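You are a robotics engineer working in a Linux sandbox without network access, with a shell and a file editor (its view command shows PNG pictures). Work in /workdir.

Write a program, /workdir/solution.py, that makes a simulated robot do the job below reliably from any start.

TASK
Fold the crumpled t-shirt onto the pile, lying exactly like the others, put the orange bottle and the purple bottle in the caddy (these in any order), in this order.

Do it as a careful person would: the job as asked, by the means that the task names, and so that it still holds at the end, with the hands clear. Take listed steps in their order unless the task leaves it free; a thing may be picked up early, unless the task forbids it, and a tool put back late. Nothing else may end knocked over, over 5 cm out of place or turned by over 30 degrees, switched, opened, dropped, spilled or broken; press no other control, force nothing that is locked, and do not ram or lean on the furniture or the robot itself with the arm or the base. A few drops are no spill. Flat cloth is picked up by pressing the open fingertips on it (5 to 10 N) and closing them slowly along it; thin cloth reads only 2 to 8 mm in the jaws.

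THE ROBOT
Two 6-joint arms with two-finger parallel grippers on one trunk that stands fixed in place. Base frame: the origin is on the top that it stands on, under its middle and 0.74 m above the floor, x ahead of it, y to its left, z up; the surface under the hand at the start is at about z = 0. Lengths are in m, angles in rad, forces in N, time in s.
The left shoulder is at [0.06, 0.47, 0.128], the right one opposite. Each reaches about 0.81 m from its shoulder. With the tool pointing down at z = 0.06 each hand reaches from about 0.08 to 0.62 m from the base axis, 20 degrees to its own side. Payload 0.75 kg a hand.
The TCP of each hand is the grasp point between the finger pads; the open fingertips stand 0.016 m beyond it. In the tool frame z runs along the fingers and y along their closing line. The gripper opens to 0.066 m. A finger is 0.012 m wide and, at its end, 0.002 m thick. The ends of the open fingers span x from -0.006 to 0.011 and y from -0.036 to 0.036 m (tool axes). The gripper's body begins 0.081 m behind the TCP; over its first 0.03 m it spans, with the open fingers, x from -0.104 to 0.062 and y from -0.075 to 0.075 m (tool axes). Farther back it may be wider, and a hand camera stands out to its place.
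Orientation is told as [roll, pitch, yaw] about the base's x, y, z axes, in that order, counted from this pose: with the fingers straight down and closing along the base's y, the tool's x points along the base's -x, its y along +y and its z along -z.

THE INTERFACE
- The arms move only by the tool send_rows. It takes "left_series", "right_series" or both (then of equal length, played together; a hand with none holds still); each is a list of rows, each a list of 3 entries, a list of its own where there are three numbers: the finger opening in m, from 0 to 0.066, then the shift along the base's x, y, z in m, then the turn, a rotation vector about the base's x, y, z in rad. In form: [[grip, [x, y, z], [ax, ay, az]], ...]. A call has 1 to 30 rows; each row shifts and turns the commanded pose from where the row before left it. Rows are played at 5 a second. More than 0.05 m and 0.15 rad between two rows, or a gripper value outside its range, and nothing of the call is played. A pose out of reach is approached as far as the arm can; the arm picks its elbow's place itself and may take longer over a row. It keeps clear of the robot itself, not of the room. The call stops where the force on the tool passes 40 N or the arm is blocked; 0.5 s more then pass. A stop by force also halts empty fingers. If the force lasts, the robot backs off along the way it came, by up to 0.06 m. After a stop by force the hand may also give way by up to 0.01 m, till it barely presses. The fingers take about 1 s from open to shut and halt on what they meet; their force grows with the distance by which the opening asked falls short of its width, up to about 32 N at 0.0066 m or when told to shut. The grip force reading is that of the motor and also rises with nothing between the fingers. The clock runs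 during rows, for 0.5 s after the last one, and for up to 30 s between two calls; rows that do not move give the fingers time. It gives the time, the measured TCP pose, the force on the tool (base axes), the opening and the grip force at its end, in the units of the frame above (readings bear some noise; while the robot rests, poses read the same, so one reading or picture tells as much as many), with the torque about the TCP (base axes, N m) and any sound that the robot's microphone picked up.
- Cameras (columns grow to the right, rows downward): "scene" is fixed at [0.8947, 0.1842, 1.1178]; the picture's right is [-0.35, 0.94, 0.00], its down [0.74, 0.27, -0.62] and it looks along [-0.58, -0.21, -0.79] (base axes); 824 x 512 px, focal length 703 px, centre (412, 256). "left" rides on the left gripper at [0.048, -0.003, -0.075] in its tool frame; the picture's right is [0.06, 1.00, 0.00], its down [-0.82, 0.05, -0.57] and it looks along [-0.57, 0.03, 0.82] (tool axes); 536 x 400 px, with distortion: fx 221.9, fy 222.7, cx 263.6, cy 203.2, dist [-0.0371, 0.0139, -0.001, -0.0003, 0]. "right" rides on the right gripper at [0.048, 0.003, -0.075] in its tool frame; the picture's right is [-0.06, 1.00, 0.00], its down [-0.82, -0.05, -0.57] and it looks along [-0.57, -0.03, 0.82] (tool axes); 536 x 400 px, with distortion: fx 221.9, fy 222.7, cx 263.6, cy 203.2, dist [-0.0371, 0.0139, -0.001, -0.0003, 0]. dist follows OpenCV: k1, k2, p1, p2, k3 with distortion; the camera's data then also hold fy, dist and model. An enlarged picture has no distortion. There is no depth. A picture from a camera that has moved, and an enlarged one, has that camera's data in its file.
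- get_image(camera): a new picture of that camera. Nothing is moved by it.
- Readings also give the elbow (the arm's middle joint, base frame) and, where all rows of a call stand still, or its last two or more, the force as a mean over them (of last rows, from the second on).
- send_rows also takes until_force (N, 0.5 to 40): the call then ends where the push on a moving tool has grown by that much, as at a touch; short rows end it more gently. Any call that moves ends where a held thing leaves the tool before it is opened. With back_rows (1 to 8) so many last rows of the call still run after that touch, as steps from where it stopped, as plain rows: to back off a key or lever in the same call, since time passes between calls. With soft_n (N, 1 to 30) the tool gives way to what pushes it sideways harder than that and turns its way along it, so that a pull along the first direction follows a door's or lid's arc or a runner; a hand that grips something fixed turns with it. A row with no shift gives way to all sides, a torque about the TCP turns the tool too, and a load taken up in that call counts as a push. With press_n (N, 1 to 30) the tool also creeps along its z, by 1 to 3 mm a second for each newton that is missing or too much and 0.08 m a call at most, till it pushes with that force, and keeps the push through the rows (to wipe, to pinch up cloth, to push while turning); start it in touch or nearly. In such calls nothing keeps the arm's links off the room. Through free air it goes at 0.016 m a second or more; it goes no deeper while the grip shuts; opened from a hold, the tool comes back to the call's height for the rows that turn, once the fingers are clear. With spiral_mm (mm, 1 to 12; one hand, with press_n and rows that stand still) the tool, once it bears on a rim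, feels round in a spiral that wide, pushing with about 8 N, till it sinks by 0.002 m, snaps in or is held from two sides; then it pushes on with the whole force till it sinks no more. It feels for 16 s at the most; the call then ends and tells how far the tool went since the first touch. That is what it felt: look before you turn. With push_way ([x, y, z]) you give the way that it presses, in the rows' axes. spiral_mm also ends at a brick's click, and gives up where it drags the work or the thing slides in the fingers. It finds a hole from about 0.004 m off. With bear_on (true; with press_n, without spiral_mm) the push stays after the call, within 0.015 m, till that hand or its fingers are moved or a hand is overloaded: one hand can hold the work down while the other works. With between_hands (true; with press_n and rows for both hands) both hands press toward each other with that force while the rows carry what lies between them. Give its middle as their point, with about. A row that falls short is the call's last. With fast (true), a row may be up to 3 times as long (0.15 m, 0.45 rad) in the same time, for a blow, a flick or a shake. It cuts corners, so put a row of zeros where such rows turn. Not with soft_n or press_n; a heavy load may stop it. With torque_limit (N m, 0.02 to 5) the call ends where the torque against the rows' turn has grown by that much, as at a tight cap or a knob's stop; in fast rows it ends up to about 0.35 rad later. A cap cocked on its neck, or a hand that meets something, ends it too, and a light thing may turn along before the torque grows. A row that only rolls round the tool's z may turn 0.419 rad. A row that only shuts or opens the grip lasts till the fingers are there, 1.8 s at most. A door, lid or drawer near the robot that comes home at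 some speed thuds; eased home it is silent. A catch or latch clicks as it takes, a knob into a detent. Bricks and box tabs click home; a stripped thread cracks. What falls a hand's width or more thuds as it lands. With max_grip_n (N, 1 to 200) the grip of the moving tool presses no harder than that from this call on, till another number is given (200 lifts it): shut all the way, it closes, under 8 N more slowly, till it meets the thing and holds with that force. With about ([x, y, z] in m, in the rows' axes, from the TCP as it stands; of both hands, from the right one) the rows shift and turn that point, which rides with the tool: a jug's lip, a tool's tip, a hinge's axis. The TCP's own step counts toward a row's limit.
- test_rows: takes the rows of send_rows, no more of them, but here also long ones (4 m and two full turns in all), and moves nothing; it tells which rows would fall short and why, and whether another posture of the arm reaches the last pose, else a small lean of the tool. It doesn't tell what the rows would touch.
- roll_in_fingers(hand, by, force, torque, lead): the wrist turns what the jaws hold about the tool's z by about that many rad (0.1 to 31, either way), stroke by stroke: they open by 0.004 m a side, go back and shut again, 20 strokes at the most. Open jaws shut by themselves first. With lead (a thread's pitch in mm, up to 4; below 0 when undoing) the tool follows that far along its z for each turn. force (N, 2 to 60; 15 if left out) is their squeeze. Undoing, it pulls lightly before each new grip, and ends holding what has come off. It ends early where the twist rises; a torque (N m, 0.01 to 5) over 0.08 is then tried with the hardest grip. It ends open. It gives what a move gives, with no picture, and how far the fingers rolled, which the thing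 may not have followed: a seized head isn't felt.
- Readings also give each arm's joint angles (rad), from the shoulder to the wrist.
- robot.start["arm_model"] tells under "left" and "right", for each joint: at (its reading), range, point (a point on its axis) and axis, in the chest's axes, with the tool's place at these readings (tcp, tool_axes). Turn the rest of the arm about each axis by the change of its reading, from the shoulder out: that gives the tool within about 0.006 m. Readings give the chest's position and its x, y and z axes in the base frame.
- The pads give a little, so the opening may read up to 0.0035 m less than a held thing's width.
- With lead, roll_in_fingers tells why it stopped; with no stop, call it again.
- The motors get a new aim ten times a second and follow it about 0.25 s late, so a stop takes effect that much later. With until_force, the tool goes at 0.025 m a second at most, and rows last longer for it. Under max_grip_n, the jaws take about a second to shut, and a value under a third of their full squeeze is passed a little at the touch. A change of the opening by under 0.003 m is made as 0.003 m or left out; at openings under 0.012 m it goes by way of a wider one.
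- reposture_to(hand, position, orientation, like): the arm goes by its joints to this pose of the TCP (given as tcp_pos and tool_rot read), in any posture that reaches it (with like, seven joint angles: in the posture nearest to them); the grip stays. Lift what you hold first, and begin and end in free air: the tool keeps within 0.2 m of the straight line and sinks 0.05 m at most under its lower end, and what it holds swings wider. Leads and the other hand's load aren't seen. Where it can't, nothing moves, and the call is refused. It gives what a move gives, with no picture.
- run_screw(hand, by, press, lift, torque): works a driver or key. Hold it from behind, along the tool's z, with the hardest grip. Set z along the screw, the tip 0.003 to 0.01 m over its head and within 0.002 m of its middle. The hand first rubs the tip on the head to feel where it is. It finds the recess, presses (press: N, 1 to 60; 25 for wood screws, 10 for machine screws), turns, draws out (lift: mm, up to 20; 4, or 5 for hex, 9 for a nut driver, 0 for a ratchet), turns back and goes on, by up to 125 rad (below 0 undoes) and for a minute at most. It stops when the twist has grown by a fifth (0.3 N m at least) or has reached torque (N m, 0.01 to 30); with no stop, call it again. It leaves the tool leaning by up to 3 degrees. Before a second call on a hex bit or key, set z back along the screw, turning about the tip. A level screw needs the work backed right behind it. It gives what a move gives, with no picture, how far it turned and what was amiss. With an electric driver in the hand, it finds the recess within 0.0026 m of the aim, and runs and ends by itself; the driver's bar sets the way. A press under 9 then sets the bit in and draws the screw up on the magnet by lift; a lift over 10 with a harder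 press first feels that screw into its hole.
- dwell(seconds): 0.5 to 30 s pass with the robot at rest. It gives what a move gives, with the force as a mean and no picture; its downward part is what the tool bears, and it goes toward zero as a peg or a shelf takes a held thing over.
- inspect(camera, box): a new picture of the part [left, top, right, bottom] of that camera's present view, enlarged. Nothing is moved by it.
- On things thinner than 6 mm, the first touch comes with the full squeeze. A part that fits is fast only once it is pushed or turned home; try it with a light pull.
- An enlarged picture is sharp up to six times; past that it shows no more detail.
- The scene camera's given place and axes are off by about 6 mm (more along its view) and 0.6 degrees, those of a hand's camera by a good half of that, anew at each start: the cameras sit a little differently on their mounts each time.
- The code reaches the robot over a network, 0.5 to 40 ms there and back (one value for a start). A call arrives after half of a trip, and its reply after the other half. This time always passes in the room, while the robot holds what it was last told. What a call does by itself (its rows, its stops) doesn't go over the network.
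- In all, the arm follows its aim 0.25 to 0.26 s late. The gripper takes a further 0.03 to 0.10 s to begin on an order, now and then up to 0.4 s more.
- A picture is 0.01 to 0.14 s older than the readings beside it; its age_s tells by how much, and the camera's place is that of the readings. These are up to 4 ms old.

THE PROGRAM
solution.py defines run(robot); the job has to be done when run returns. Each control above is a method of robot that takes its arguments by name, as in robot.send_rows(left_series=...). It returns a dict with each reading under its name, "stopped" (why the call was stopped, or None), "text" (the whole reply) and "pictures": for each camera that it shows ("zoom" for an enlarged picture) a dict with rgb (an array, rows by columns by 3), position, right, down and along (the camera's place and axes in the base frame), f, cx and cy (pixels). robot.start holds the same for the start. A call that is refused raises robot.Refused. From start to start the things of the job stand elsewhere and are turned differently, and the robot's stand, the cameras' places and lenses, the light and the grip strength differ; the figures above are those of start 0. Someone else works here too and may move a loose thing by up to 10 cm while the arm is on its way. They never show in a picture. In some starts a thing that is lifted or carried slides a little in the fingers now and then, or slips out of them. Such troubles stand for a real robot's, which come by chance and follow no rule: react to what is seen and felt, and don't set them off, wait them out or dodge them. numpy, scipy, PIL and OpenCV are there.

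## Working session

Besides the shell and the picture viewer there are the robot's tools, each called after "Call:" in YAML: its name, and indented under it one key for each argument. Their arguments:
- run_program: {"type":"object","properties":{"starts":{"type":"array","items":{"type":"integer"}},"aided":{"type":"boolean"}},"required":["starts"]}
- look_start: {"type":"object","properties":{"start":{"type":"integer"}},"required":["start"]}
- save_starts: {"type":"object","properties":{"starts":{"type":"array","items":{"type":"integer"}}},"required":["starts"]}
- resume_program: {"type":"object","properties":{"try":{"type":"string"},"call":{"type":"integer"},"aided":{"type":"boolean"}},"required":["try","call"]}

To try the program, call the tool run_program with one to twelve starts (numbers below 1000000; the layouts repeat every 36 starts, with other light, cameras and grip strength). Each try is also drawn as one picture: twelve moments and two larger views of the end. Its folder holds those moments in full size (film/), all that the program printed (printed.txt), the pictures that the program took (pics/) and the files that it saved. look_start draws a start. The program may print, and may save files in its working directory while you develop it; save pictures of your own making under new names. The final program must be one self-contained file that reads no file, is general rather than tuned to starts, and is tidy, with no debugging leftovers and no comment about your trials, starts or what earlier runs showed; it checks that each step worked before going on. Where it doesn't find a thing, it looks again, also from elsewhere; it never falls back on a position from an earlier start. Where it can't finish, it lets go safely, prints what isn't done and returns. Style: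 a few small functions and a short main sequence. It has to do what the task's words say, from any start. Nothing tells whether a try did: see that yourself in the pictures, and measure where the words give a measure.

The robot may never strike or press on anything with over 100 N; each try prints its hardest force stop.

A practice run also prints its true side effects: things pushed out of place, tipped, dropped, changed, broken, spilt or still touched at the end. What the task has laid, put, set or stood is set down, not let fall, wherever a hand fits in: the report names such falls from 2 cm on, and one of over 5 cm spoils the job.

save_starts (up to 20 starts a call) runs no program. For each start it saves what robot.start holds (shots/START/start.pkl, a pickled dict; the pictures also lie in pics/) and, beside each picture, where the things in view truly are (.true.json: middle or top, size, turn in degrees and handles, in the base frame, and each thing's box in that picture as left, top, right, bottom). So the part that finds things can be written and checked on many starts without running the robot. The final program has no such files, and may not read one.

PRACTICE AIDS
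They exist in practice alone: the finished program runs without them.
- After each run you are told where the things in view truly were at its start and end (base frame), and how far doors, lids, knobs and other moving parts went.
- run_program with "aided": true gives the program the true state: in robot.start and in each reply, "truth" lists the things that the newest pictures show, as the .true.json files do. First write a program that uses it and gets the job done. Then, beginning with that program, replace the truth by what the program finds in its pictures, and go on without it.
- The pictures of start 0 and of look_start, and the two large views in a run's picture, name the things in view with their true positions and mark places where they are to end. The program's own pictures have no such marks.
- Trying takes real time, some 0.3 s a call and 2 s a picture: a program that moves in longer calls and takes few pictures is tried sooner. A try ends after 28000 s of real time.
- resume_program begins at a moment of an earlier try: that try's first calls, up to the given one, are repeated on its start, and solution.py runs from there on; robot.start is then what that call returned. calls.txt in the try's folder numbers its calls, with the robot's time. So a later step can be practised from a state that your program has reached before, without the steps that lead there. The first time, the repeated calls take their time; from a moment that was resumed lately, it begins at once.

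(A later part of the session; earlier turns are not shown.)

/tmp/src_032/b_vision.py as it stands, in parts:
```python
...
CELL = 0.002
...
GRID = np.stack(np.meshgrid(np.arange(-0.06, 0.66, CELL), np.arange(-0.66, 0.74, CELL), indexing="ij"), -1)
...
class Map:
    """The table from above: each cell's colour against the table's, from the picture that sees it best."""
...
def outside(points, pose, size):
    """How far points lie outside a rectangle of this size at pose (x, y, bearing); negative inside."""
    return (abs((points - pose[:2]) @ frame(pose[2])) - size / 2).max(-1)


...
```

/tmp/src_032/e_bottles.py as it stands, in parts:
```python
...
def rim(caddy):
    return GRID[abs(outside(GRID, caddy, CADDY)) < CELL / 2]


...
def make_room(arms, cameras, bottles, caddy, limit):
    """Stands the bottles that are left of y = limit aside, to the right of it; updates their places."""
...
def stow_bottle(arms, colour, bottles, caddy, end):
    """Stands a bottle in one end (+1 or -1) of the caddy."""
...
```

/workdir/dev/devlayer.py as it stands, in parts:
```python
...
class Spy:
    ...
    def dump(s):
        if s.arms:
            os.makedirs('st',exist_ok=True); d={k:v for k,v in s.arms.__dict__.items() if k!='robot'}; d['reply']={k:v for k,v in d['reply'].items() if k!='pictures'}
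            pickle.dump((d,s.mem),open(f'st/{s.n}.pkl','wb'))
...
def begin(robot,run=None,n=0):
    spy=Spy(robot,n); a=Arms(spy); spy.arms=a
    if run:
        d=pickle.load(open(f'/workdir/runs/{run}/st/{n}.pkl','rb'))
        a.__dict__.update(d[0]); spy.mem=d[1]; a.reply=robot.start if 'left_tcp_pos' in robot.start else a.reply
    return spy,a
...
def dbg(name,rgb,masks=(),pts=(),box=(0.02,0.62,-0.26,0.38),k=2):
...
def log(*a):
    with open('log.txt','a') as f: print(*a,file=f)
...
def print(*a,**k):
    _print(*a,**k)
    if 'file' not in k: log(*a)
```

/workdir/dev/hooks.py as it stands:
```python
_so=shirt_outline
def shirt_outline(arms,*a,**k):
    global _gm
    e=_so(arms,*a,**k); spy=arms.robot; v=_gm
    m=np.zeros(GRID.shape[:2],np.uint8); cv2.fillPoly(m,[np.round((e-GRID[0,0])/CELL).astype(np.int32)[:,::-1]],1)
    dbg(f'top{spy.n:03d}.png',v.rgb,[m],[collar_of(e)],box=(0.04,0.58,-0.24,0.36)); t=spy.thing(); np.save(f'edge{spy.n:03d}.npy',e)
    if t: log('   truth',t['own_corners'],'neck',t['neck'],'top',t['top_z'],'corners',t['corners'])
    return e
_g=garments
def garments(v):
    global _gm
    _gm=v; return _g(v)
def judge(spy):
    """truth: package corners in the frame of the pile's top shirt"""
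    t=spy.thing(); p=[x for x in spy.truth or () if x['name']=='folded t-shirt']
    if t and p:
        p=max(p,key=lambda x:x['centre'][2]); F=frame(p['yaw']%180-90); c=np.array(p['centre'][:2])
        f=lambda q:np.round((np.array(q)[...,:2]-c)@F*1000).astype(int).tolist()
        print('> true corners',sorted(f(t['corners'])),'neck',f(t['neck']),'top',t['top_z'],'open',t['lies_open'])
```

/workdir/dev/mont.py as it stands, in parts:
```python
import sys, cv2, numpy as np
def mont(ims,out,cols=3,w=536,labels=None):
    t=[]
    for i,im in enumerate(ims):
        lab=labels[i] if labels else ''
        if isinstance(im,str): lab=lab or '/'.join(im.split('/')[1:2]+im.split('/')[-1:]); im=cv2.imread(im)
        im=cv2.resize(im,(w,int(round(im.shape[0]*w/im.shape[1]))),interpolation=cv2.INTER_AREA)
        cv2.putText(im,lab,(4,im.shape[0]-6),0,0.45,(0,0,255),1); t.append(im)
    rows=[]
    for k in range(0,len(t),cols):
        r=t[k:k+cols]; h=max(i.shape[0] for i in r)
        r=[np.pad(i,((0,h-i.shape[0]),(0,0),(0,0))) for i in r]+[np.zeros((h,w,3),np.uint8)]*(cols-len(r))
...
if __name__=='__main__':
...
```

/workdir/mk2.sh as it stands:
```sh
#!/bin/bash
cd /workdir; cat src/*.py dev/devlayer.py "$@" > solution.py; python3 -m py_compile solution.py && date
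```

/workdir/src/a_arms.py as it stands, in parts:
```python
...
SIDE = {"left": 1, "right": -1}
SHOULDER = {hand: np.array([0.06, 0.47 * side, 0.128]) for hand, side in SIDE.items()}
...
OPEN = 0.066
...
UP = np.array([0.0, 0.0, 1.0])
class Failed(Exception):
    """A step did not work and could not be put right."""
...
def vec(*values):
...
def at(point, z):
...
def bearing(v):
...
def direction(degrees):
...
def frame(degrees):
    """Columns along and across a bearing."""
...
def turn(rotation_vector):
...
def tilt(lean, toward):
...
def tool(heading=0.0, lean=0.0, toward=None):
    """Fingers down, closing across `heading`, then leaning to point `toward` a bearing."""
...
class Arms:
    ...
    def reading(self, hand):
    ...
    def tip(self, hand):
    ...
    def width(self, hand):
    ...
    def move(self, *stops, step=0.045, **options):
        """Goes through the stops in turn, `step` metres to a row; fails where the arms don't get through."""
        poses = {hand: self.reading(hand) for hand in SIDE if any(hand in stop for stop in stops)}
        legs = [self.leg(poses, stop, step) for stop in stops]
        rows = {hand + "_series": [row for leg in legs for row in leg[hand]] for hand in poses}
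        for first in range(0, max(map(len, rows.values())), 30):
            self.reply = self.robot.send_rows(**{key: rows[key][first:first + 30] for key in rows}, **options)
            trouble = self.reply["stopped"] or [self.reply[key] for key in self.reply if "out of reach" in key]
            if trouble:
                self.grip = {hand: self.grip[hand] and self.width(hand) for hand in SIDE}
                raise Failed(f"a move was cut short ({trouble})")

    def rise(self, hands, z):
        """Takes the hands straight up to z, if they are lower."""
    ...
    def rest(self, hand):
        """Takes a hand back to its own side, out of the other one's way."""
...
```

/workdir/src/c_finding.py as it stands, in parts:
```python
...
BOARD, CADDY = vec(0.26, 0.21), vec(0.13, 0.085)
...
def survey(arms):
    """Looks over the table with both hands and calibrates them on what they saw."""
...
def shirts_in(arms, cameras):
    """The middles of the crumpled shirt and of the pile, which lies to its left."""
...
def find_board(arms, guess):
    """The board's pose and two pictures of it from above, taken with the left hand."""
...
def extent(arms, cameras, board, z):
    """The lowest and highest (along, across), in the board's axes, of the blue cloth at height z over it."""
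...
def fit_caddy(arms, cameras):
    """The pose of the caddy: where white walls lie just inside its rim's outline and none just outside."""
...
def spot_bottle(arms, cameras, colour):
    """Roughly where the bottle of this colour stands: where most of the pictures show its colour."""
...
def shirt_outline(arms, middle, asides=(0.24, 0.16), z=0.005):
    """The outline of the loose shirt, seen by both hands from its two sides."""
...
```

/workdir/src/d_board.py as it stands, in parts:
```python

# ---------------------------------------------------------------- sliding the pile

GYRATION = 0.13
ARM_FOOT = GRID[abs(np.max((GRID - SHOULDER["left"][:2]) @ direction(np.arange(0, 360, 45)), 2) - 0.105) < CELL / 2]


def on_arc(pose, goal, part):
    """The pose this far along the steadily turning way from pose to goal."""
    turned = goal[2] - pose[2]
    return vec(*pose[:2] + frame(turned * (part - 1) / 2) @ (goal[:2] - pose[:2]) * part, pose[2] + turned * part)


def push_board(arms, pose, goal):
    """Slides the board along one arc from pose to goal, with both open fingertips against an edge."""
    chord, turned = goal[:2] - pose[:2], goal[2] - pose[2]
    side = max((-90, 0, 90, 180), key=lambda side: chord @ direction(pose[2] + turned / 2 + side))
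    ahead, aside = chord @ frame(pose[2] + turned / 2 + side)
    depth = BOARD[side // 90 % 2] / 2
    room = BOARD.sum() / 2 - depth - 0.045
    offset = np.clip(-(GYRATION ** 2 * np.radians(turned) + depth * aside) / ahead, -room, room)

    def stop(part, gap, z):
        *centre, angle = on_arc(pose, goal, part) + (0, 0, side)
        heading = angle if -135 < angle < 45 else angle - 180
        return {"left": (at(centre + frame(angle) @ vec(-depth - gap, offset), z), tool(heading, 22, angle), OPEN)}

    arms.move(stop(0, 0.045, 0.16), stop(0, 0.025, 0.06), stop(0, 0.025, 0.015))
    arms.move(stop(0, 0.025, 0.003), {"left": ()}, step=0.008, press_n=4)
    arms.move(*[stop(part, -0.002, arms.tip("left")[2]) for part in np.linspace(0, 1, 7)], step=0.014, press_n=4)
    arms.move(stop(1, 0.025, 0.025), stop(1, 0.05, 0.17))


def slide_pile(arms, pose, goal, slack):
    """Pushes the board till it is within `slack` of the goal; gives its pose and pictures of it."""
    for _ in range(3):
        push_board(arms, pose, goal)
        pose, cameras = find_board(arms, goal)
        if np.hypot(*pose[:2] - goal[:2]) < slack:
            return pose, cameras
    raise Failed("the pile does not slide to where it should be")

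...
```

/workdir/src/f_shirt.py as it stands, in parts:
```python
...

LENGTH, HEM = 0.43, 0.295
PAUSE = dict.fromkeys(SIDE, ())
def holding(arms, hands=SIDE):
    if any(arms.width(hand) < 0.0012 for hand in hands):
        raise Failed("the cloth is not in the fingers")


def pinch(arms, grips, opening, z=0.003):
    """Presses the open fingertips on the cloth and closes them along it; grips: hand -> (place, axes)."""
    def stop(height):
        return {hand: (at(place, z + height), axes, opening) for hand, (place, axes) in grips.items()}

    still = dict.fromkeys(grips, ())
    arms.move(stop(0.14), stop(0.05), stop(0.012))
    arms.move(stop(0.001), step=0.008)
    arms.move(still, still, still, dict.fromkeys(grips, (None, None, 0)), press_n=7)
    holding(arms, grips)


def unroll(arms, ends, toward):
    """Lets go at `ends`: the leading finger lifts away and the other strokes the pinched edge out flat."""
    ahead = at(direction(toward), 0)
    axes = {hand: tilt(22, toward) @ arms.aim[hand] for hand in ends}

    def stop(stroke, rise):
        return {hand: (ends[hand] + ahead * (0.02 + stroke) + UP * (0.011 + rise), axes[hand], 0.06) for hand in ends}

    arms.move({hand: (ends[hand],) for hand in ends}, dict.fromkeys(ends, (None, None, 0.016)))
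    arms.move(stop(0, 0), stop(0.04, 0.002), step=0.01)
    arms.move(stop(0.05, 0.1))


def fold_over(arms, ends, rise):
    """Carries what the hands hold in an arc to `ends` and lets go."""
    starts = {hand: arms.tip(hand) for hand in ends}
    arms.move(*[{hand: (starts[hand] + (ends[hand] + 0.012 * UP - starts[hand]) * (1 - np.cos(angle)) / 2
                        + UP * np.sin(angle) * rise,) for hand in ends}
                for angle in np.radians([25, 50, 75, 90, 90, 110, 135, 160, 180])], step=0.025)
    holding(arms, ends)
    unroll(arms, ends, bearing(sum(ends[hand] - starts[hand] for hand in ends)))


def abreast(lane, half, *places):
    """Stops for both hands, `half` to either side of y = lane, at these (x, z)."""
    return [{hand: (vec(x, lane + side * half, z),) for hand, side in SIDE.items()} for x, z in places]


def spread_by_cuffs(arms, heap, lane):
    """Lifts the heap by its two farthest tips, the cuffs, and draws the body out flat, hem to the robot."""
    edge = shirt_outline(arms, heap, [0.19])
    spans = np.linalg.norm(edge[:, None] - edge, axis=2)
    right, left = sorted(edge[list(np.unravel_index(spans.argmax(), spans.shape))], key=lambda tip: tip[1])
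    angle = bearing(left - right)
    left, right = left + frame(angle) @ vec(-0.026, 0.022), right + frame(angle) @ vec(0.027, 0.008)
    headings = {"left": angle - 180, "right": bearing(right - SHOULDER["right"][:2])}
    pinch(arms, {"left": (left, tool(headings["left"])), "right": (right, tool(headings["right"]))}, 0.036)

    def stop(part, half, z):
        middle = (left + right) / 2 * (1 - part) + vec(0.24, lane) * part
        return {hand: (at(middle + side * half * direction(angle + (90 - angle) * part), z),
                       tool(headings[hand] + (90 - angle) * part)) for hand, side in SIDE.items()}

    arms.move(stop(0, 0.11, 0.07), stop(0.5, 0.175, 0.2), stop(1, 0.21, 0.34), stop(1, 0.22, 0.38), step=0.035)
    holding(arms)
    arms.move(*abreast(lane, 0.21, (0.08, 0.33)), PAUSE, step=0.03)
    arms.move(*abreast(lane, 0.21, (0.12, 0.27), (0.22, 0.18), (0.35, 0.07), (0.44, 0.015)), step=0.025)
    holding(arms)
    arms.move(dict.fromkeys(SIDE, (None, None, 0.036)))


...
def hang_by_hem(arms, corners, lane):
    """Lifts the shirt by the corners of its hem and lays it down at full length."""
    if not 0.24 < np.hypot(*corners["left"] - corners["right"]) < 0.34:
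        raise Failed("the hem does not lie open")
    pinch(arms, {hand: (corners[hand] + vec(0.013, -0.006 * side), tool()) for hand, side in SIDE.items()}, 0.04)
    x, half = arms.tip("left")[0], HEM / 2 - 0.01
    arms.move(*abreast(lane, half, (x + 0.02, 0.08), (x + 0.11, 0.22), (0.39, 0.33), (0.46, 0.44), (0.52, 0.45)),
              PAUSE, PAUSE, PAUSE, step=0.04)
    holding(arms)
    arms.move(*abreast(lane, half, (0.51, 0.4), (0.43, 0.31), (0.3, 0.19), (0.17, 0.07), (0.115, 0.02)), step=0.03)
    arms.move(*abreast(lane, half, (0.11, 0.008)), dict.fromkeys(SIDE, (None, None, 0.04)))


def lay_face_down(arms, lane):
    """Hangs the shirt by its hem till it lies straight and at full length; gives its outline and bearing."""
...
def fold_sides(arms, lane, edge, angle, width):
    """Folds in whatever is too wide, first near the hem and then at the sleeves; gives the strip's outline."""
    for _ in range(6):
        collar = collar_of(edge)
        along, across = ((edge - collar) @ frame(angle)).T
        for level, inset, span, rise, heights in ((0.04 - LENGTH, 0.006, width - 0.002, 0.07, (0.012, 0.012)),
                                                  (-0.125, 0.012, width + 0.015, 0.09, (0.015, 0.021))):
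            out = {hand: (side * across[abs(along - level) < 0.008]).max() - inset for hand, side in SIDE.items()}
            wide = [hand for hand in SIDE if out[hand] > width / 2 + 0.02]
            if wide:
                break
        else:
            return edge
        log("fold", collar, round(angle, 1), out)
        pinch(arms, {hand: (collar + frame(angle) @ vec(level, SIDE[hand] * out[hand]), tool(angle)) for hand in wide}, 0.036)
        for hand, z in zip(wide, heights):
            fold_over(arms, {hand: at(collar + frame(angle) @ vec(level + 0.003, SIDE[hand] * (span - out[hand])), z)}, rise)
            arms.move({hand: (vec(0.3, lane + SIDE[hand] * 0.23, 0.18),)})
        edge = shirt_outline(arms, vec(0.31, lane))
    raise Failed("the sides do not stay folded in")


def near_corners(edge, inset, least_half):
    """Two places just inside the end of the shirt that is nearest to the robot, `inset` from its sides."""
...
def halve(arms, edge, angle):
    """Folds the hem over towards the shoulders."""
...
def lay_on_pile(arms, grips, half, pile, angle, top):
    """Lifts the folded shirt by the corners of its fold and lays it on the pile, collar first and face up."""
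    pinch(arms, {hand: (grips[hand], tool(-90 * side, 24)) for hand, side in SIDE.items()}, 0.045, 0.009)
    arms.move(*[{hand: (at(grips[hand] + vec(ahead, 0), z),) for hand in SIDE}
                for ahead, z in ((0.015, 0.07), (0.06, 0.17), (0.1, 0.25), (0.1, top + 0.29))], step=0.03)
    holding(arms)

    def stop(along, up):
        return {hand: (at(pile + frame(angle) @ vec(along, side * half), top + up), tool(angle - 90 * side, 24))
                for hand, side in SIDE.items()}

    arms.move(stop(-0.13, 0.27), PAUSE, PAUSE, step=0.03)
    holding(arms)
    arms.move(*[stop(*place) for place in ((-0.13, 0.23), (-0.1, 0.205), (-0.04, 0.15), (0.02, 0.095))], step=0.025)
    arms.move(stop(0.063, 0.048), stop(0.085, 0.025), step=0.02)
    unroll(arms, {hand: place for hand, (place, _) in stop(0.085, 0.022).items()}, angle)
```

```bash
cd /workdir && ls runs/033_start14/film runs/033_start14/pics | tail -30; cat runs/033_start14/printed.txt | tail; for s in 11 29 0 1 2 6; do echo == $s; grep -A14 '> true corners' runs/033_start$s/log.txt | grep -v find_board | cut -c1-170; done
```

```text
102_right.json
102_right.png
122_left.json
122_left.png
123_right.json
123_right.png
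125_left.json
125_left.png
126_right.json
126_right.png
137_left.json
137_left.png
138_right.json
138_right.png
142_left.json
142_left.png
144_left.json
144_left.png
151_left.json
151_left.png
154_left.json
154_left.png
170_left.json
170_left.png
172_left.json
172_left.png
179_left.json
179_left.png
181_left.json
181_left.png
> board [  0.335   0.416 -19.463] [  0.29   0.26 -12.  ] [  0.296   0.263 -12.36 ]
> true corners [[-104, -89], [-101, 90], [121, -91], [128, 75]] neck [-112, 2] top 0.085 open 0.32
FAILED 154 a move was cut short (["row 22 (row 22: the arm would meet the robot's body; short by 0.001 m and 0.105 rad)"])
== 11
> true corners [[-126, -45], [-103, 89], [114, 98], [126, -85]] neck [-113, 8] top 0.089 open 0.31
[152] slide_pile.push_board:543 t=280.0 w=2121 | l [300 138  16] F[ 0 -1  2] g0.0659 
[153] slide_pile.push_board:544 t=281.1 w=2123 | l [302 138   1] F[-1  0 13] g0.0655 
[154] slide_pile.push_board:545 t=286.8 w=2156 | l [388 420   1] F[ 4 -3  0] g0.0659 
[155] slide_pile.push_board:546 t=288.4 w=2170 | l [395 378 165] F[ 0 -1 -2] g0.0659 
[160] slide_pile.push_board:543 t=296.0 w=2185 | l [198 532  53] F[0 0 2] g0.0659 {'left hand out of reach, approached as far as the arm can': "row 9 (row 9: the arm woul
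FAILED 160 a move was cut short (["row 9 (row 9: the arm would meet the robot's body; short by 0.011 m and 0.0 rad)"])
== 29
== 0
> true corners [[-82, 63], [-57, -104], [130, 81], [140, -86]] neck [-73, -25] top 0.093 open 0.28
[144] slide_pile.push_board:543 t=252.4 w=1961 | l [319 169  15] F[ 1 -2  1] g0.0659 
[145] slide_pile.push_board:544 t=253.5 w=1962 | l [321 170   3] F[-4  1 16] g0.0652 
[146] slide_pile.push_board:545 t=259.3 w=1990 | l [368 445   3] F[ 3 -2  2] g0.0659 
[147] slide_pile.push_board:546 t=260.8 w=1992 | l [364 404 163] F[ 1  1 -2] g0.0659 
[152] run.rest:187 t=267.4 w=2003 | l [281 423 254] F[0 0 2] g0.0659 
[153] find_caddy.look:395 t=269.0 w=2005 | r [ 199 -181  222] F[ 1 -2  0] g0.0659 
[155] find_caddy.look:395 t=271.7 w=2009 | r [ 233 -214  217] F[2 4 2] g0.0659 
[157] hover_over_bottle.look:395 t=276.2 w=2016 | r [ 318 -320  140] F[ 0 -1  2] g0.0659 
[159] stow_bottle.pick_bottle:615 t=277.0 w=2018 | r [ 324 -321  106] F[1 1 1] g0.0659 
[160] stow_bottle.pick_bottle:616 t=278.1 w=2019 | r [ 322 -321   36] F[0 0 1] g0.0659 
[161] stow_bottle.pick_bottle:617 t=279.9 w=2022 | r [ 324 -321   34] F[-1  0  7] g0.0364 
[162] run.stow_bottle:693 t=280.9 w=2024 | r [ 321 -322   95] F[ 0  0 -2] g0.0364 
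== 1
> true corners [[-96, 66], [-83, -89], [128, 75], [132, -83]] neck [-94, -11] top 0.096 open 0.28
[143] slide_pile.push_board:543 t=255.5 w=1983 | l [279 115  16] F[ 0 -1  2] g0.0659 
[144] slide_pile.push_board:544 t=256.6 w=1984 | l [283 115   1] F[-1 -1 14] g0.0659 
[145] slide_pile.push_board:545 t=262.4 w=2005 | l [330 391   1] F[ 2 -4  0] g0.0659 
[146] slide_pile.push_board:546 t=263.9 w=2011 | l [321 348 164] F[ 0  0 -3] g0.0659 
[151] run.rest:187 t=270.6 w=2020 | l [282 422 254] F[0 0 2] g0.0659 
[152] find_caddy.look:395 t=272.1 w=2022 | r [ 243 -276  222] F[2 3 2] g0.0659 
[154] find_caddy.look:395 t=274.9 w=2027 | r [ 275 -316  221] F[-1 -2 -2] g0.0659 
[156] hover_over_bottle.look:395 t=277.9 w=2032 | r [ 485 -321  131] F[-5 -1 -2] g0.0659 
[158] stow_bottle.pick_bottle:615 t=278.7 w=2035 | r [ 493 -321  111] F[1 0 2] g0.0659 
[159] stow_bottle.pick_bottle:616 t=280.1 w=2036 | r [ 489 -322   35] F[1 0 2] g0.0659 
[160] stow_bottle.pick_bottle:617 t=281.6 w=2039 | r [ 487 -322   31] F[-2 -1 -1] g0.0364 
[161] run.stow_bottle:693 t=282.8 w=2041 | r [ 490 -321  137] F[ 1  1 -4] g0.0364 
== 2
> true corners [[-113, -62], [-97, 106], [119, -75], [120, 88]] neck [-113, 28] top 0.089 open 0.31
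[144] slide_pile.push_board:543 t=252.1 w=1965 | l [318 172  15] F[ 1 -1  1] g0.0659 
[145] slide_pile.push_board:544 t=253.2 w=1967 | l [322 172   0] F[-1 -3 15] g0.0659 
[146] slide_pile.push_board:545 t=257.8 w=1986 | l [363 408   1] F[ 4 -3 -2] g0.0659 
[147] slide_pile.push_board:546 t=259.3 w=1989 | l [374 366 166] F[-1  1 -3] g0.0659 
[152] run.rest:187 t=266.2 w=2000 | l [280 424 253] F[-1  1  2] g0.0659 
[153] find_caddy.look:395 t=267.7 w=2002 | r [ 219 -252  223] F[2 2 2] g0.0659 
[155] find_caddy.look:395 t=270.5 w=2006 | r [ 249 -284  218] F[2 2 1] g0.0659 
[157] hover_over_bottle.look:395 t=273.4 w=2012 | r [ 484 -371  132] F[-6 -1 -2] g0.0659 
[159] stow_bottle.pick_bottle:615 t=274.2 w=2014 | r [ 491 -363  111] F[1 1 2] g0.0659 
[160] stow_bottle.pick_bottle:616 t=275.3 w=2015 | r [ 487 -361   34] F[1 0 2] g0.0659 
[161] stow_bottle.pick_bottle:617 t=277.3 w=2018 | r [ 487 -362   33] F[1 1 3] g0.0363 
[162] run.stow_bottle:693 t=278.5 w=2021 | r [ 486 -364  136] F[ 0  0 -4] g0.0363 
== 6
> true corners [[-90, -92], [-89, 78], [124, 86], [135, -87]] neck [-99, -21] top 0.091 open 0.3
[158] slide_pile.push_board:543 t=271.2 w=2019 | l [288 167  17] F[ 1 -1  1] g0.0655 
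[159] slide_pile.push_board:544 t=272.3 w=2021 | l [291 165   2] F[-6  5 17] g0.0647 
[160] slide_pile.push_board:545 t=276.8 w=2038 | l [358 423   8] F[ 3 -3  1] g0.0659 
[161] slide_pile.push_board:546 t=278.4 w=2041 | l [347 387 165] F[ 1  0 -2] g0.0655 
[166] run.rest:187 t=284.9 w=2050 | l [282 426 252] F[ 3 -1  2] g0.0655 
[167] find_caddy.look:395 t=286.5 w=2051 | r [ 191 -239  221] F[1 2 2] g0.0659 
[169] find_caddy.look:395 t=289.2 w=2055 | r [ 225 -276  220] F[2 3 1] g0.0659 
[171] hover_over_bottle.look:395 t=292.1 w=2060 | r [ 449 -323  134] F[-5 -2 -2] g0.0659 
[173] stow_bottle.pick_bottle:615 t=292.9 w=2062 | r [ 459 -321  110] F[2 1 1] g0.0659 
[174] stow_bottle.pick_bottle:616 t=294.1 w=2063 | r [ 457 -325   34] F[1 1 2] g0.0659 
[175] stow_bottle.pick_bottle:617 t=295.4 w=2065 | r [ 454 -324   31] F[-3  0 -1] g0.0367 
[176] run.stow_bottle:693 t=296.6 w=2066 | r [ 456 -324  141] F[ 0  0 -3] g0.0 {'stopped': 'stopped in row 3 (right hand): the held thing left the tool; the commanded pos
```

```bash
cd /workdir && python3 dev/mont.py 4 450 runs/033_start14/top0{65,84}.png runs/033_start14/top1{03,14,43}.png $(ls runs/033_start2/top*.png | tail -3)
```

```text
(no output)
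```

View /workdir/view/m.png

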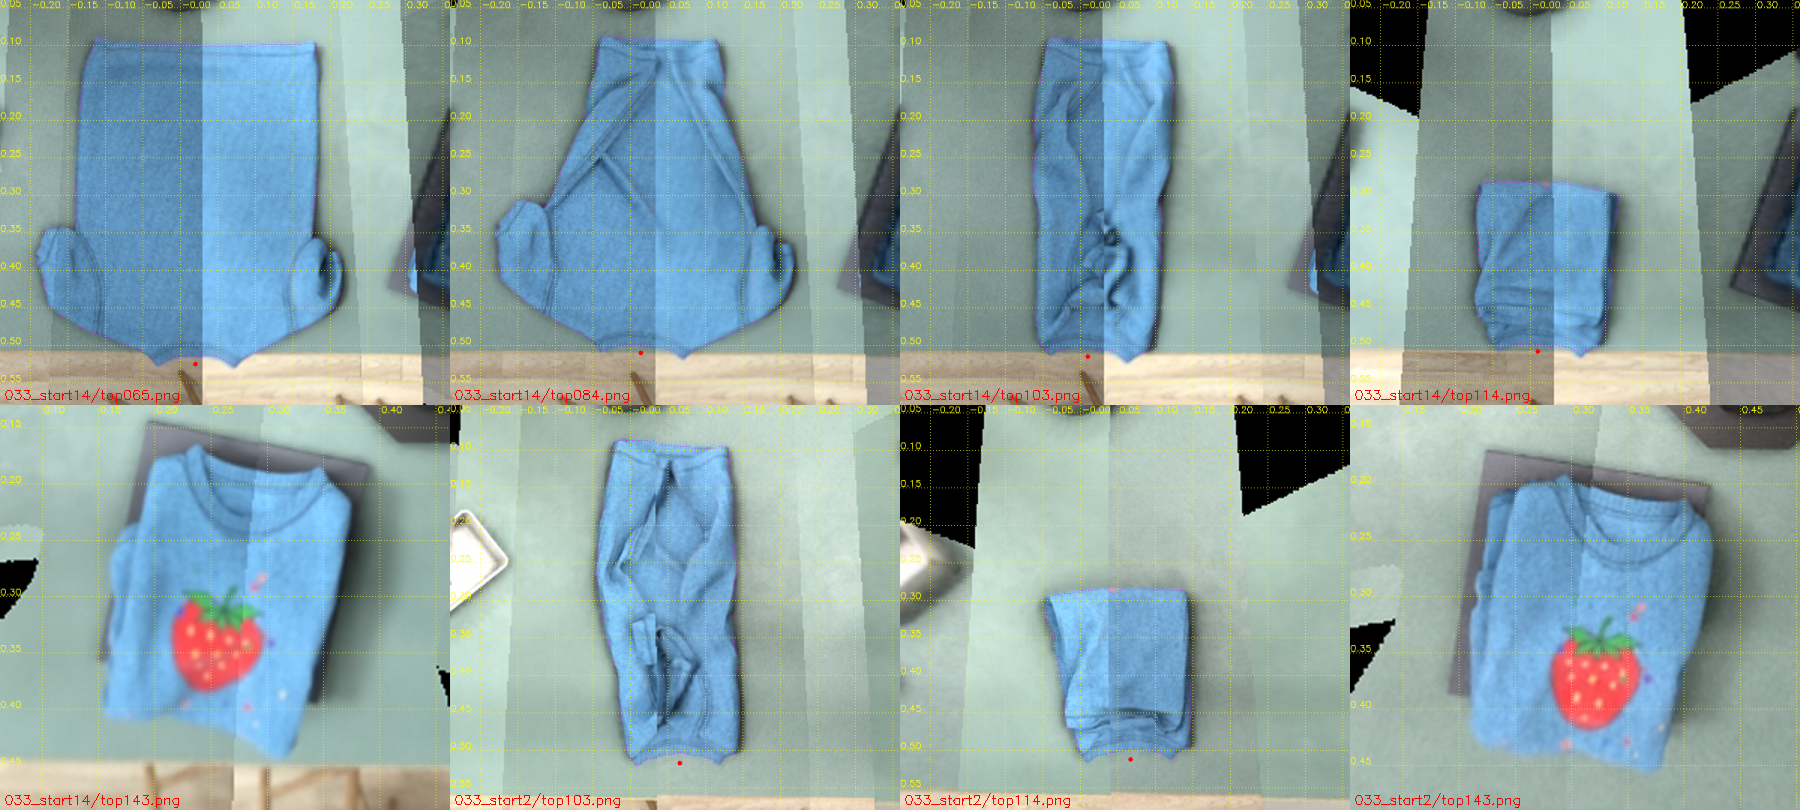

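```bash
cd /workdir && cp -r src /tmp/src_033 && python3 - <<'E'
import re
def sub(f,a,b):
    s=open(f).read(); assert s.count(a)==1,(f,a,s.count(a)); open(f,'w').write(s.replace(a,b))
sub('src/a_arms.py','''            trouble = self.reply["stopped"] or [self.reply[key] for key in self.reply if "out of reach" in key]
            if trouble:
                self.grip = {hand: self.grip[hand] and self.width(hand) for hand in SIDE}
                raise Failed(f"a move was cut short ({trouble})")
''','''            if self.reply["stopped"]:
                self.grip = {hand: self.grip[hand] and self.width(hand) for hand in SIDE}
                raise Failed(f"a move was cut short ({self.reply['stopped']})")
        for hand in poses:
            if np.linalg.norm(self.reading(hand)[0] - poses[hand][0]) > 0.04 and "press_n" not in options:
                raise Failed(f"the {hand} hand does not get to its place")
''')
open('src/d_board.py','w').write('''

# ---------------------------------------------------------------- sliding the pile

GYRATION = 0.13
ARM_FOOT = GRID[abs(np.max((GRID - SHOULDER["left"][:2]) @ direction(np.arange(0, 360, 45)), 2) - 0.105) < CELL / 6]


def pushed(board, push, part=1.0):
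    """The board's pose after this part of a push: (metres to its left, degrees that it turns on the way)."""
    length, turned = push * part
    return board + (*length * direction(board[2] + turned / 2 + 90), turned)


def best_push(board, cost):
    """The push that ends at the least cost without grazing the foot of the left arm."""
    def grazing(push):
        gaps = [outside(ARM_FOOT, pushed(board, push, part), BOARD).min() for part in np.linspace(0, 1, 9)]
        return np.maximum(0, 0.027 - np.array(gaps)).mean()

    pushes = [vec(length, turned) for length in np.arange(-0.3425, 0.345, 0.005) for turned in range(-40, 41, 4)
              if abs(turned) < 190 * abs(length)]
    return min(pushes, key=lambda push: cost(pushed(board, push)) + 5 * grazing(push) + 0.0003 * abs(push[1]))


def push_board(arms, board, push):
    """Slides the board with both open fingertips against one of its long sides; gives its new pose and pictures."""
    side = 90 * np.sign(push[0])
    offset = -GYRATION ** 2 * np.radians(push[1]) / abs(push[0])

    def stop(part, gap, z):
        *centre, angle = pushed(board, push, part)
        place = centre + frame(angle + side) @ vec(-BOARD[1] / 2 - gap, offset)
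        return {"left": (at(place, z), tool(angle - 90, 22, angle + side), OPEN)}

    arms.move(stop(0, 0.045, 0.16), stop(0, 0.025, 0.06), stop(0, 0.025, 0.015))
    arms.move(stop(0, 0.025, 0.003), {"left": ()}, step=0.008, press_n=4)
    arms.move(*[stop(part, -0.002, arms.tip("left")[2]) for part in np.linspace(0, 1, 7)], step=0.014, press_n=4)
    arms.move(stop(1, 0.025, 0.025), stop(1, 0.05, 0.17))
    log("push", board, push, pushed(board, push))
    return find_board(arms, pushed(board, push))


def fetch_pile(arms, board, edge):
    """Slides the board up to the folded shirt with this outline, where the right hand too reaches over the pile."""
    def reach(pose):
        return np.hypot(*pose[:2] + frame(pose[2]) @ vec(0.11, -0.075) - SHOULDER["right"][:2])

    def cost(pose):
        crowding = max(0, 0.016 - outside(edge[::5], pose, BOARD).min()) + max(0, 0.295 - pose[0])
        return reach(pose) + 5 * crowding + 0.002 * max(0, abs(pose[2]) - 12)

    for _ in range(3):
        board, cameras = push_board(arms, board, best_push(board, cost))
        if reach(board) < 0.8:
            return board, cameras
    raise Failed("the pile does not slide within reach of both hands")


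def return_pile(arms, board, home):
    """Slides the board back to where it was."""
    def cost(pose):
        return np.hypot(*pose[:2] - home[:2]) + 0.001 * abs(pose[2] - home[2])

    for slack in (0.025, 0.035, 0.045):
        board, _ = push_board(arms, board, best_push(board, cost))
        log("back", board, home)
        if cost(board) < slack:
            return
    raise Failed("the pile is not back in its place")
''')
f='src/f_shirt.py'
s=open(f).read()
a=s.index('def pinch('); b=s.index('def abreast(')
s=s[:a]+'''def pinch(arms, grips, opening, z=0.003):
    """Presses the open fingertips on the cloth and closes them along it; grips: hand -> (place, axes)."""
    def stop(height):
        return {hand: (at(place, z + height), axes @ turn(twist * UP), opening) for hand, (place, axes) in grips.items()}

    for twist, force, height in ((0, 7, 0.14), (0.3, 8, 0.05), (-0.3, 9, 0.05)):
        still = dict.fromkeys(grips, ())
        arms.move(stop(height), stop(0.05), stop(0.012))
        arms.move(stop(0.001), step=0.008)
        arms.move(still, still, still, dict.fromkeys(grips, (None, None, 0)), press_n=force)
        arms.aim.update({hand: axes for hand, (_, axes) in grips.items()})
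        grips = {hand: grips[hand] for hand in grips if arms.width(hand) < THINNEST}
        if not grips:
            return
        arms.rise(grips, z + 0.04)
    raise Failed("the cloth can't be pinched up")


def unroll(arms, ends, toward, stroke):
    """Lets go at `ends`: the leading finger lifts away and the other strokes the pinched edge out flat."""
    ahead = at(direction(toward), 0)
    axes = {hand: tilt(22, toward) @ arms.aim[hand] for hand in ends}

    def stop(along, rise):
        return {hand: (ends[hand] + ahead * (0.02 + along) + UP * (0.011 + rise), axes[hand], 0.06) for hand in ends}

    arms.move({hand: (ends[hand],) for hand in ends}, dict.fromkeys(ends, (None, None, 0.016)))
    arms.move(stop(0, 0), stop(stroke, 0.002), step=0.01)
    arms.move(stop(stroke + 0.01, 0.1))


def fold_over(arms, ends, rise, stroke=0.04):
    """Carries what the hands hold in an arc to `ends` and lets go."""
    starts = {hand: arms.tip(hand) for hand in ends}
    arms.move(*[{hand: (starts[hand] + (ends[hand] + 0.012 * UP - starts[hand]) * (1 - np.cos(angle)) / 2
                        + UP * np.sin(angle) * rise,) for hand in ends}
                for angle in np.radians([25, 50, 75, 90, 90, 110, 135, 160, 180])], step=0.025)
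    holding(arms, ends)
    unroll(arms, ends, bearing(sum(ends[hand] - starts[hand] for hand in ends)), stroke)


'''+s[b:]
open(f,'w').write(s)
sub(f,'LENGTH, HEM = 0.43, 0.295','LENGTH, HEM, THINNEST = 0.43, 0.295, 0.0012')
sub(f,'arms.width(hand) < 0.0012 for','arms.width(hand) < THINNEST for')
sub(f,'"right": bearing(right - SHOULDER["right"][:2])}','"right": angle - 45}')
sub(f,'''(0.39, 0.33), (0.46, 0.44), (0.52, 0.45)),
              PAUSE, PAUSE, PAUSE, step=0.04)
    holding(arms)
    arms.move(*abreast(lane, half, (0.51, 0.4), (0.43, 0.31), (0.3, 0.19), (0.17, 0.07), (0.115, 0.02)), step=0.03)
''','''(0.39, 0.33), (0.46, 0.44)), step=0.04)
    holding(arms)
    arms.move(*abreast(lane, half, (0.56, 0.44), (0.615, 0.39)), PAUSE, PAUSE, PAUSE,
              *abreast(lane, half, (0.54, 0.3), (0.41, 0.18), (0.28, 0.07), (0.2, 0.03), (0.115, 0.02)), step=0.03)
    holding(arms)
''')
sub(f,'''        for level, inset, span, rise, heights in ((0.04 - LENGTH, 0.006, width - 0.002, 0.07, (0.012, 0.012)),
                                                  (-0.125, 0.012, width + 0.015, 0.09, (0.015, 0.021))):''',
'''        for level, inset, span, rise, heights, stroke in (
                (0.04 - LENGTH, 0.006, width + 0.004, 0.07, (0.012, 0.012), 0.04),
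                (-0.125, 0.012, width + P["span"], 0.09, (0.015 + P["dz"], 0.021 + P["dz"]), P["stroke"])):''')
sub(f,'SIDE[hand] * (span - out[hand])), z)}, rise)','SIDE[hand] * (span - out[hand])), z)}, rise, stroke)')
sub(f,'stop(0.085, 0.022).items()}, angle)','stop(0.085, 0.022 + P["pdz"]).items()}, angle, P["pstroke"])')
E
cat > dev/e29.py <<'E'
S=int(os.getcwd().split('start')[-1]) if 'start' in os.getcwd() else 0
VAR=[dict(span=0.025,dz=0.0,stroke=0.02,pdz=0.0,pstroke=0.015),dict(span=0.025,dz=0.006,stroke=0.04,pdz=0.008,pstroke=0.03),dict(span=0.02,dz=0.003,stroke=0.0,pdz=0.004,pstroke=0.0)]
ORDER=[0,1,2,10,11,14,23,25,27,31,33,35]
P=VAR[ORDER.index(S)%3 if S in ORDER else 0]
def run(robot):
    spy,arms=begin(robot); M=spy.mem
    try:
        cams=survey(arms); pickle.dump((cams,[spy.truth]+[robot.start.get('truth')]),open('views.pkl','wb'))
        heap,pile=shirts_in(arms,cams); caddy=fit_caddy(arms,cams); bottles={c:spot_bottle(arms,cams,c) for c in('orange','purple')}
        r=rim(caddy); lane=max(0.03,(r[:,1]+np.where(r[:,0]<0.32,0.175,0.21)).max())
        log('>',heap,pile,caddy,bottles,round(lane,3)); M.update(heap=heap,pile=pile,caddy=caddy,bottles=bottles,lane=lane)
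        for k in range(3):
            try: make_room(arms,cams,bottles,caddy,lane-0.33); break
            except Failed as e: print('slip',spy.n); arms.move({'right':(None,None,OPEN)})
        spread_by_cuffs(arms,heap,max(lane,r[:,1].max()+0.22))
        edge,angle=lay_face_down(arms,lane); M.update(edge=edge,angle=angle)
        edge=fold_sides(arms,lane,edge,angle,0.189); M.update(edge=edge)
        halve(arms,edge,angle)
        edge=shirt_outline(arms,vec(0.36,lane),[0.16],0.012); grips,half=near_corners(edge,0.02,0.064); M.update(edge=edge,grips=grips,half=half)
        arms.rest('right'); home,cams=find_board(arms,vec(*pile,0)); M.update(home=home)
        board,cams=fetch_pile(arms,home,edge); box=extent(arms,cams,board,0.04); M.update(board=board,box=box); log('> board',home,board)
        lay_on_pile(arms,grips,half,board[:2]+frame(board[2])@box.mean(0),board[2],0.05)
        arms.rest('right'); board,cams=find_board(arms,board); log('> laid',extent(arms,cams,board,0.07).ravel()); judge(spy); pickle.dump((cams,board),open('laid.pkl','wb'))
        dbg(f'top{spy.n:03d}.png',Map(arms,cams,0.07).rgb,box=(0.13,0.49,board[1]-0.2,board[1]+0.2),k=3)
        return_pile(arms,board,home); arms.rest('left')
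        for c,end in(('orange',1),('purple',-1)): caddy=stow_bottle(arms,c,bottles,caddy,end)
        arms.rest('right')
    except Failed as e: print('FAILED',spy.n,str(e)[:200])
E
cat > /tmp/t.py <<'E'
exec(open('/workdir/dev/off.py').read())
os.chdir('/tmp')
print(len(ARM_FOOT))
for home,lane in [((0.356,0.554,-0.4),0.07),((0.318,0.51,9.3),0.03),((0.389,0.529,2.5),0.03),((0.335,0.416,-19.5),0.03),((0.36,0.547,-24.3),0.076),((0.366,0.515,18),0.03),((0.306,0.423,-14),0.03),((0.344,0.431,15),0.03),((0.39,0.5,21),0.07),((0.30,0.55,-20),0.07)]:
    home=vec(*home); edge=GRID[abs(outside(GRID,vec(0.4,lane,0),vec(0.225,0.19)))<0.001]
    def push_board(arms,board,push): print('   ',push,pushed(board,push),'foot',round(min(outside(ARM_FOOT,pushed(board,push,p),BOARD).min() for p in np.linspace(0,1,20)),3),end=''); return pushed(board,push),None
    t=time.time(); print(home,round(outside(ARM_FOOT,home,BOARD).min(),3),end='')
    try:
        b,_=fetch_pile(None,home,edge); print(' reach',round(np.hypot(*b[:2] + frame(b[2]) @ vec(0.11, -0.075) - SHOULDER["right"][:2]),3),end=''); return_pile(None,b,home); print(round(time.time()-t,1))
    except Failed as e: print(e)
E
python3 /tmp/t.py; grep -c . runs/033_start6/log.txt; for f in runs/033*/log.txt; do awk '/hover_over_bottle.look/{n++; if(n>1) print FILENAME, $0; next} {n=0}' $f | cut -c1-140; done
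```

```text
0
141Traceback (most recent call last):
  File "/tmp/t.py", line 7, in <module>
    t=time.time(); print(home,round(outside(ARM_FOOT,home,BOARD).min(),3),end='')
                                    ~~~~~~~~~~~~~~~~~~~~~~~~~~~~~~~~^^
    return umr_minimum(a, axis, None, out, keepdims, initial, where)
ValueError: zero-size array to reduction operation minimum which has no identity
```

```bash
cd /workdir && python3 - <<'E'
f='src/d_board.py'; s=open(f).read()
a=s.index('ARM_FOOT ='); b=s.index('\n',a)
s=s[:a]+'''ARM_FOOT = SHOULDER["left"][:2] + [direction(angle) * 0.105 / direction((angle + 22.5) % 45 - 22.5)[0]
                                   for angle in np.arange(-90, 90, 4.5)]'''+s[b:]
open(f,'w').write(s)
E
python3 /tmp/t.py
```

```text
40
[ 0.356  0.554 -0.4  ] 0.06    [ -0.242 -12.   ] [  0.329   0.313 -12.4  ] foot 0.052 reach 0.775    [ 0.243 12.   ] [ 0.356  0.554 -0.4  ] foot 0.0520.9
[0.318 0.51  9.3  ] 0.02    [ -0.232 -24.   ] [  0.307   0.278 -14.7  ] foot 0.02 reach 0.729    [ 0.233 24.   ] [0.318 0.51  9.3  ] foot 0.020.9
[0.389 0.529 2.5  ] 0.094    [ -0.257 -16.   ] [  0.364   0.273 -13.5  ] foot 0.092 reach 0.755    [ 0.258 16.   ] [0.389 0.529 2.5  ] foot 0.0920.9
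[  0.335   0.416 -19.5  ] 0.034    [-0.147  8.   ] [  0.296   0.274 -11.5  ] foot 0.028 reach 0.727    [ 0.148 -8.   ] [  0.335   0.416 -19.5  ] foot 0.0280.9
[  0.36    0.547 -24.3  ] 0.026    [-0.257 24.   ] [ 0.305  0.295 -0.3  ] foot 0.014 reach 0.776    [  0.258 -24.   ] [  0.36    0.547 -24.3  ] foot 0.0140.8
[ 0.366  0.515 18.   ] 0.062    [ -0.237 -32.   ] [  0.374   0.278 -14.   ] foot 0.062 reach 0.763    [ 0.238 32.   ] [ 0.366  0.515 18.   ] foot 0.0620.8
[  0.306   0.423 -14.   ] 0.008    [-0.177 20.   ] [0.294 0.246 6.   ] foot 0.001 reach 0.741    [  0.168 -28.   ] [  0.317   0.412 -22.   ] foot 0.0060.8
[ 0.344  0.431 15.   ] 0.022    [ -0.157 -28.   ] [  0.347   0.274 -13.   ] foot 0.022 reach 0.748    [ 0.158 28.   ] [ 0.344  0.431 15.   ] foot 0.0220.8
[ 0.39  0.5  21.  ] 0.075    [ -0.192 -32.   ] [  0.407   0.308 -11.   ] foot 0.075    [0.003 0.   ] [  0.407   0.311 -11.   ] foot 0.13    [-0.002  0.   ] [  0.407   0.308 -11.   ] foot 0.13the pile does not slide within reach of both hands
[  0.3    0.55 -20.  ] -0.016    [-0.252 40.   ] [ 0.3    0.298 20.   ] foot -0.024    [0.003 0.   ] [ 0.299  0.3   20.   ] foot 0.027    [-0.002  0.   ] [ 0.3    0.298 20.   ] foot 0.027the pile does not slide within reach of both hands
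```

```bash
cd /workdir && python3 - <<'E'
def sub(f,a,b):
    s=open(f).read(); assert s.count(a)==1,(f,a,s.count(a)); open(f,'w').write(s.replace(a,b))
f='src/d_board.py'
sub(f,'''        return np.maximum(0, 0.027 - np.array(gaps)).mean()
''','''        return max(0, min(0.027, gaps[0]) - min(gaps))
''')
sub(f,'5 * grazing(push)','2 * grazing(push)')
sub(f,'''    for slack in (0.025, 0.035, 0.045):
''','''    for _ in range(3):
''')
sub(f,'if cost(board) < slack:','if np.hypot(*board[:2] - home[:2]) < 0.036 and abs(board[2] - home[2]) < 20:')
E
python3 /tmp/t.py; sed -i 's/^ORDER=.*/ORDER=[0,1,2,10,11,14,23,25,27,31,56,35]/' dev/e29.py; ./mk2.sh dev/hooks.py dev/e29.py
```

```text
40
[ 0.356  0.554 -0.4  ] 0.06    [ -0.242 -12.   ] [  0.329   0.313 -12.4  ] foot 0.052 reach 0.775    [ 0.243 12.   ] [ 0.356  0.554 -0.4  ] foot 0.0520.8
[0.318 0.51  9.3  ] 0.02    [ -0.232 -24.   ] [  0.307   0.278 -14.7  ] foot 0.02 reach 0.729    [ 0.233 20.   ] [0.326 0.509 5.3  ] foot 0.030.8
[0.389 0.529 2.5  ] 0.094    [ -0.257 -16.   ] [  0.364   0.273 -13.5  ] foot 0.092 reach 0.755    [ 0.258 16.   ] [0.389 0.529 2.5  ] foot 0.0920.8
[  0.335   0.416 -19.5  ] 0.034    [-0.147  8.   ] [  0.296   0.274 -11.5  ] foot 0.028 reach 0.727    [ 0.148 -8.   ] [  0.335   0.416 -19.5  ] foot 0.0280.8
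[  0.36    0.547 -24.3  ] 0.026    [-0.252 20.   ] [ 0.298  0.302 -4.3  ] foot 0.012 reach 0.769    [  0.253 -20.   ] [  0.36    0.547 -24.3  ] foot 0.0120.8
[ 0.366  0.515 18.   ] 0.062    [ -0.237 -32.   ] [  0.374   0.278 -14.   ] foot 0.062 reach 0.763    [ 0.238 32.   ] [ 0.366  0.515 18.   ] foot 0.0620.8
[  0.306   0.423 -14.   ] 0.008    [-0.177 20.   ] [0.294 0.246 6.   ] foot 0.001 reach 0.741    [  0.178 -20.   ] [  0.306   0.423 -14.   ] foot 0.0010.8
[ 0.344  0.431 15.   ] 0.022    [ -0.157 -28.   ] [  0.347   0.274 -13.   ] foot 0.022 reach 0.748    [ 0.158 24.   ] [ 0.349  0.431 11.   ] foot 0.0350.8
[ 0.39  0.5  21.  ] 0.075    [ -0.192 -32.   ] [  0.407   0.308 -11.   ] foot 0.075    [0.003 0.   ] [  0.407   0.311 -11.   ] foot 0.13    [-0.002  0.   ] [  0.407   0.308 -11.   ] foot 0.13the pile does not slide within reach of both hands
[  0.3    0.55 -20.  ] -0.016    [-0.257 36.   ] [ 0.291  0.293 16.   ] foot -0.025    [-0.002  0.   ] [ 0.292  0.29  16.   ] foot 0.022    [0.003 0.   ] [ 0.291  0.293 16.   ] foot 0.022the pile does not slide within reach of both hands
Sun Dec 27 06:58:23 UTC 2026
```

```bash
cd /workdir && sed -i 's/max(0, 0.295 - pose\[0\])/max(0, 0.278 - pose[0])/' src/d_board.py && python3 /tmp/t.py | sed -n '5,8p'; ./mk2.sh dev/hooks.py dev/e29.py
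```

```text
[  0.335   0.416 -19.5  ] 0.034    [-0.147  8.   ] [  0.296   0.274 -11.5  ] foot 0.028 reach 0.727    [ 0.148 -8.   ] [  0.335   0.416 -19.5  ] foot 0.0280.9
[  0.36    0.547 -24.3  ] 0.026    [-0.247 16.   ] [ 0.291  0.309 -8.3  ] foot 0.01 reach 0.764    [  0.248 -16.   ] [  0.36    0.547 -24.3  ] foot 0.010.8
[ 0.366  0.515 18.   ] 0.062    [ -0.237 -32.   ] [  0.374   0.278 -14.   ] foot 0.062 reach 0.763    [ 0.238 32.   ] [ 0.366  0.515 18.   ] foot 0.0620.8
[  0.306   0.423 -14.   ] 0.008    [-0.162  8.   ] [ 0.278  0.263 -6.   ] foot 0.004 reach 0.721    [ 0.163 -8.   ] [  0.306   0.423 -14.   ] foot 0.0040.9
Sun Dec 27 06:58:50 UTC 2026
```

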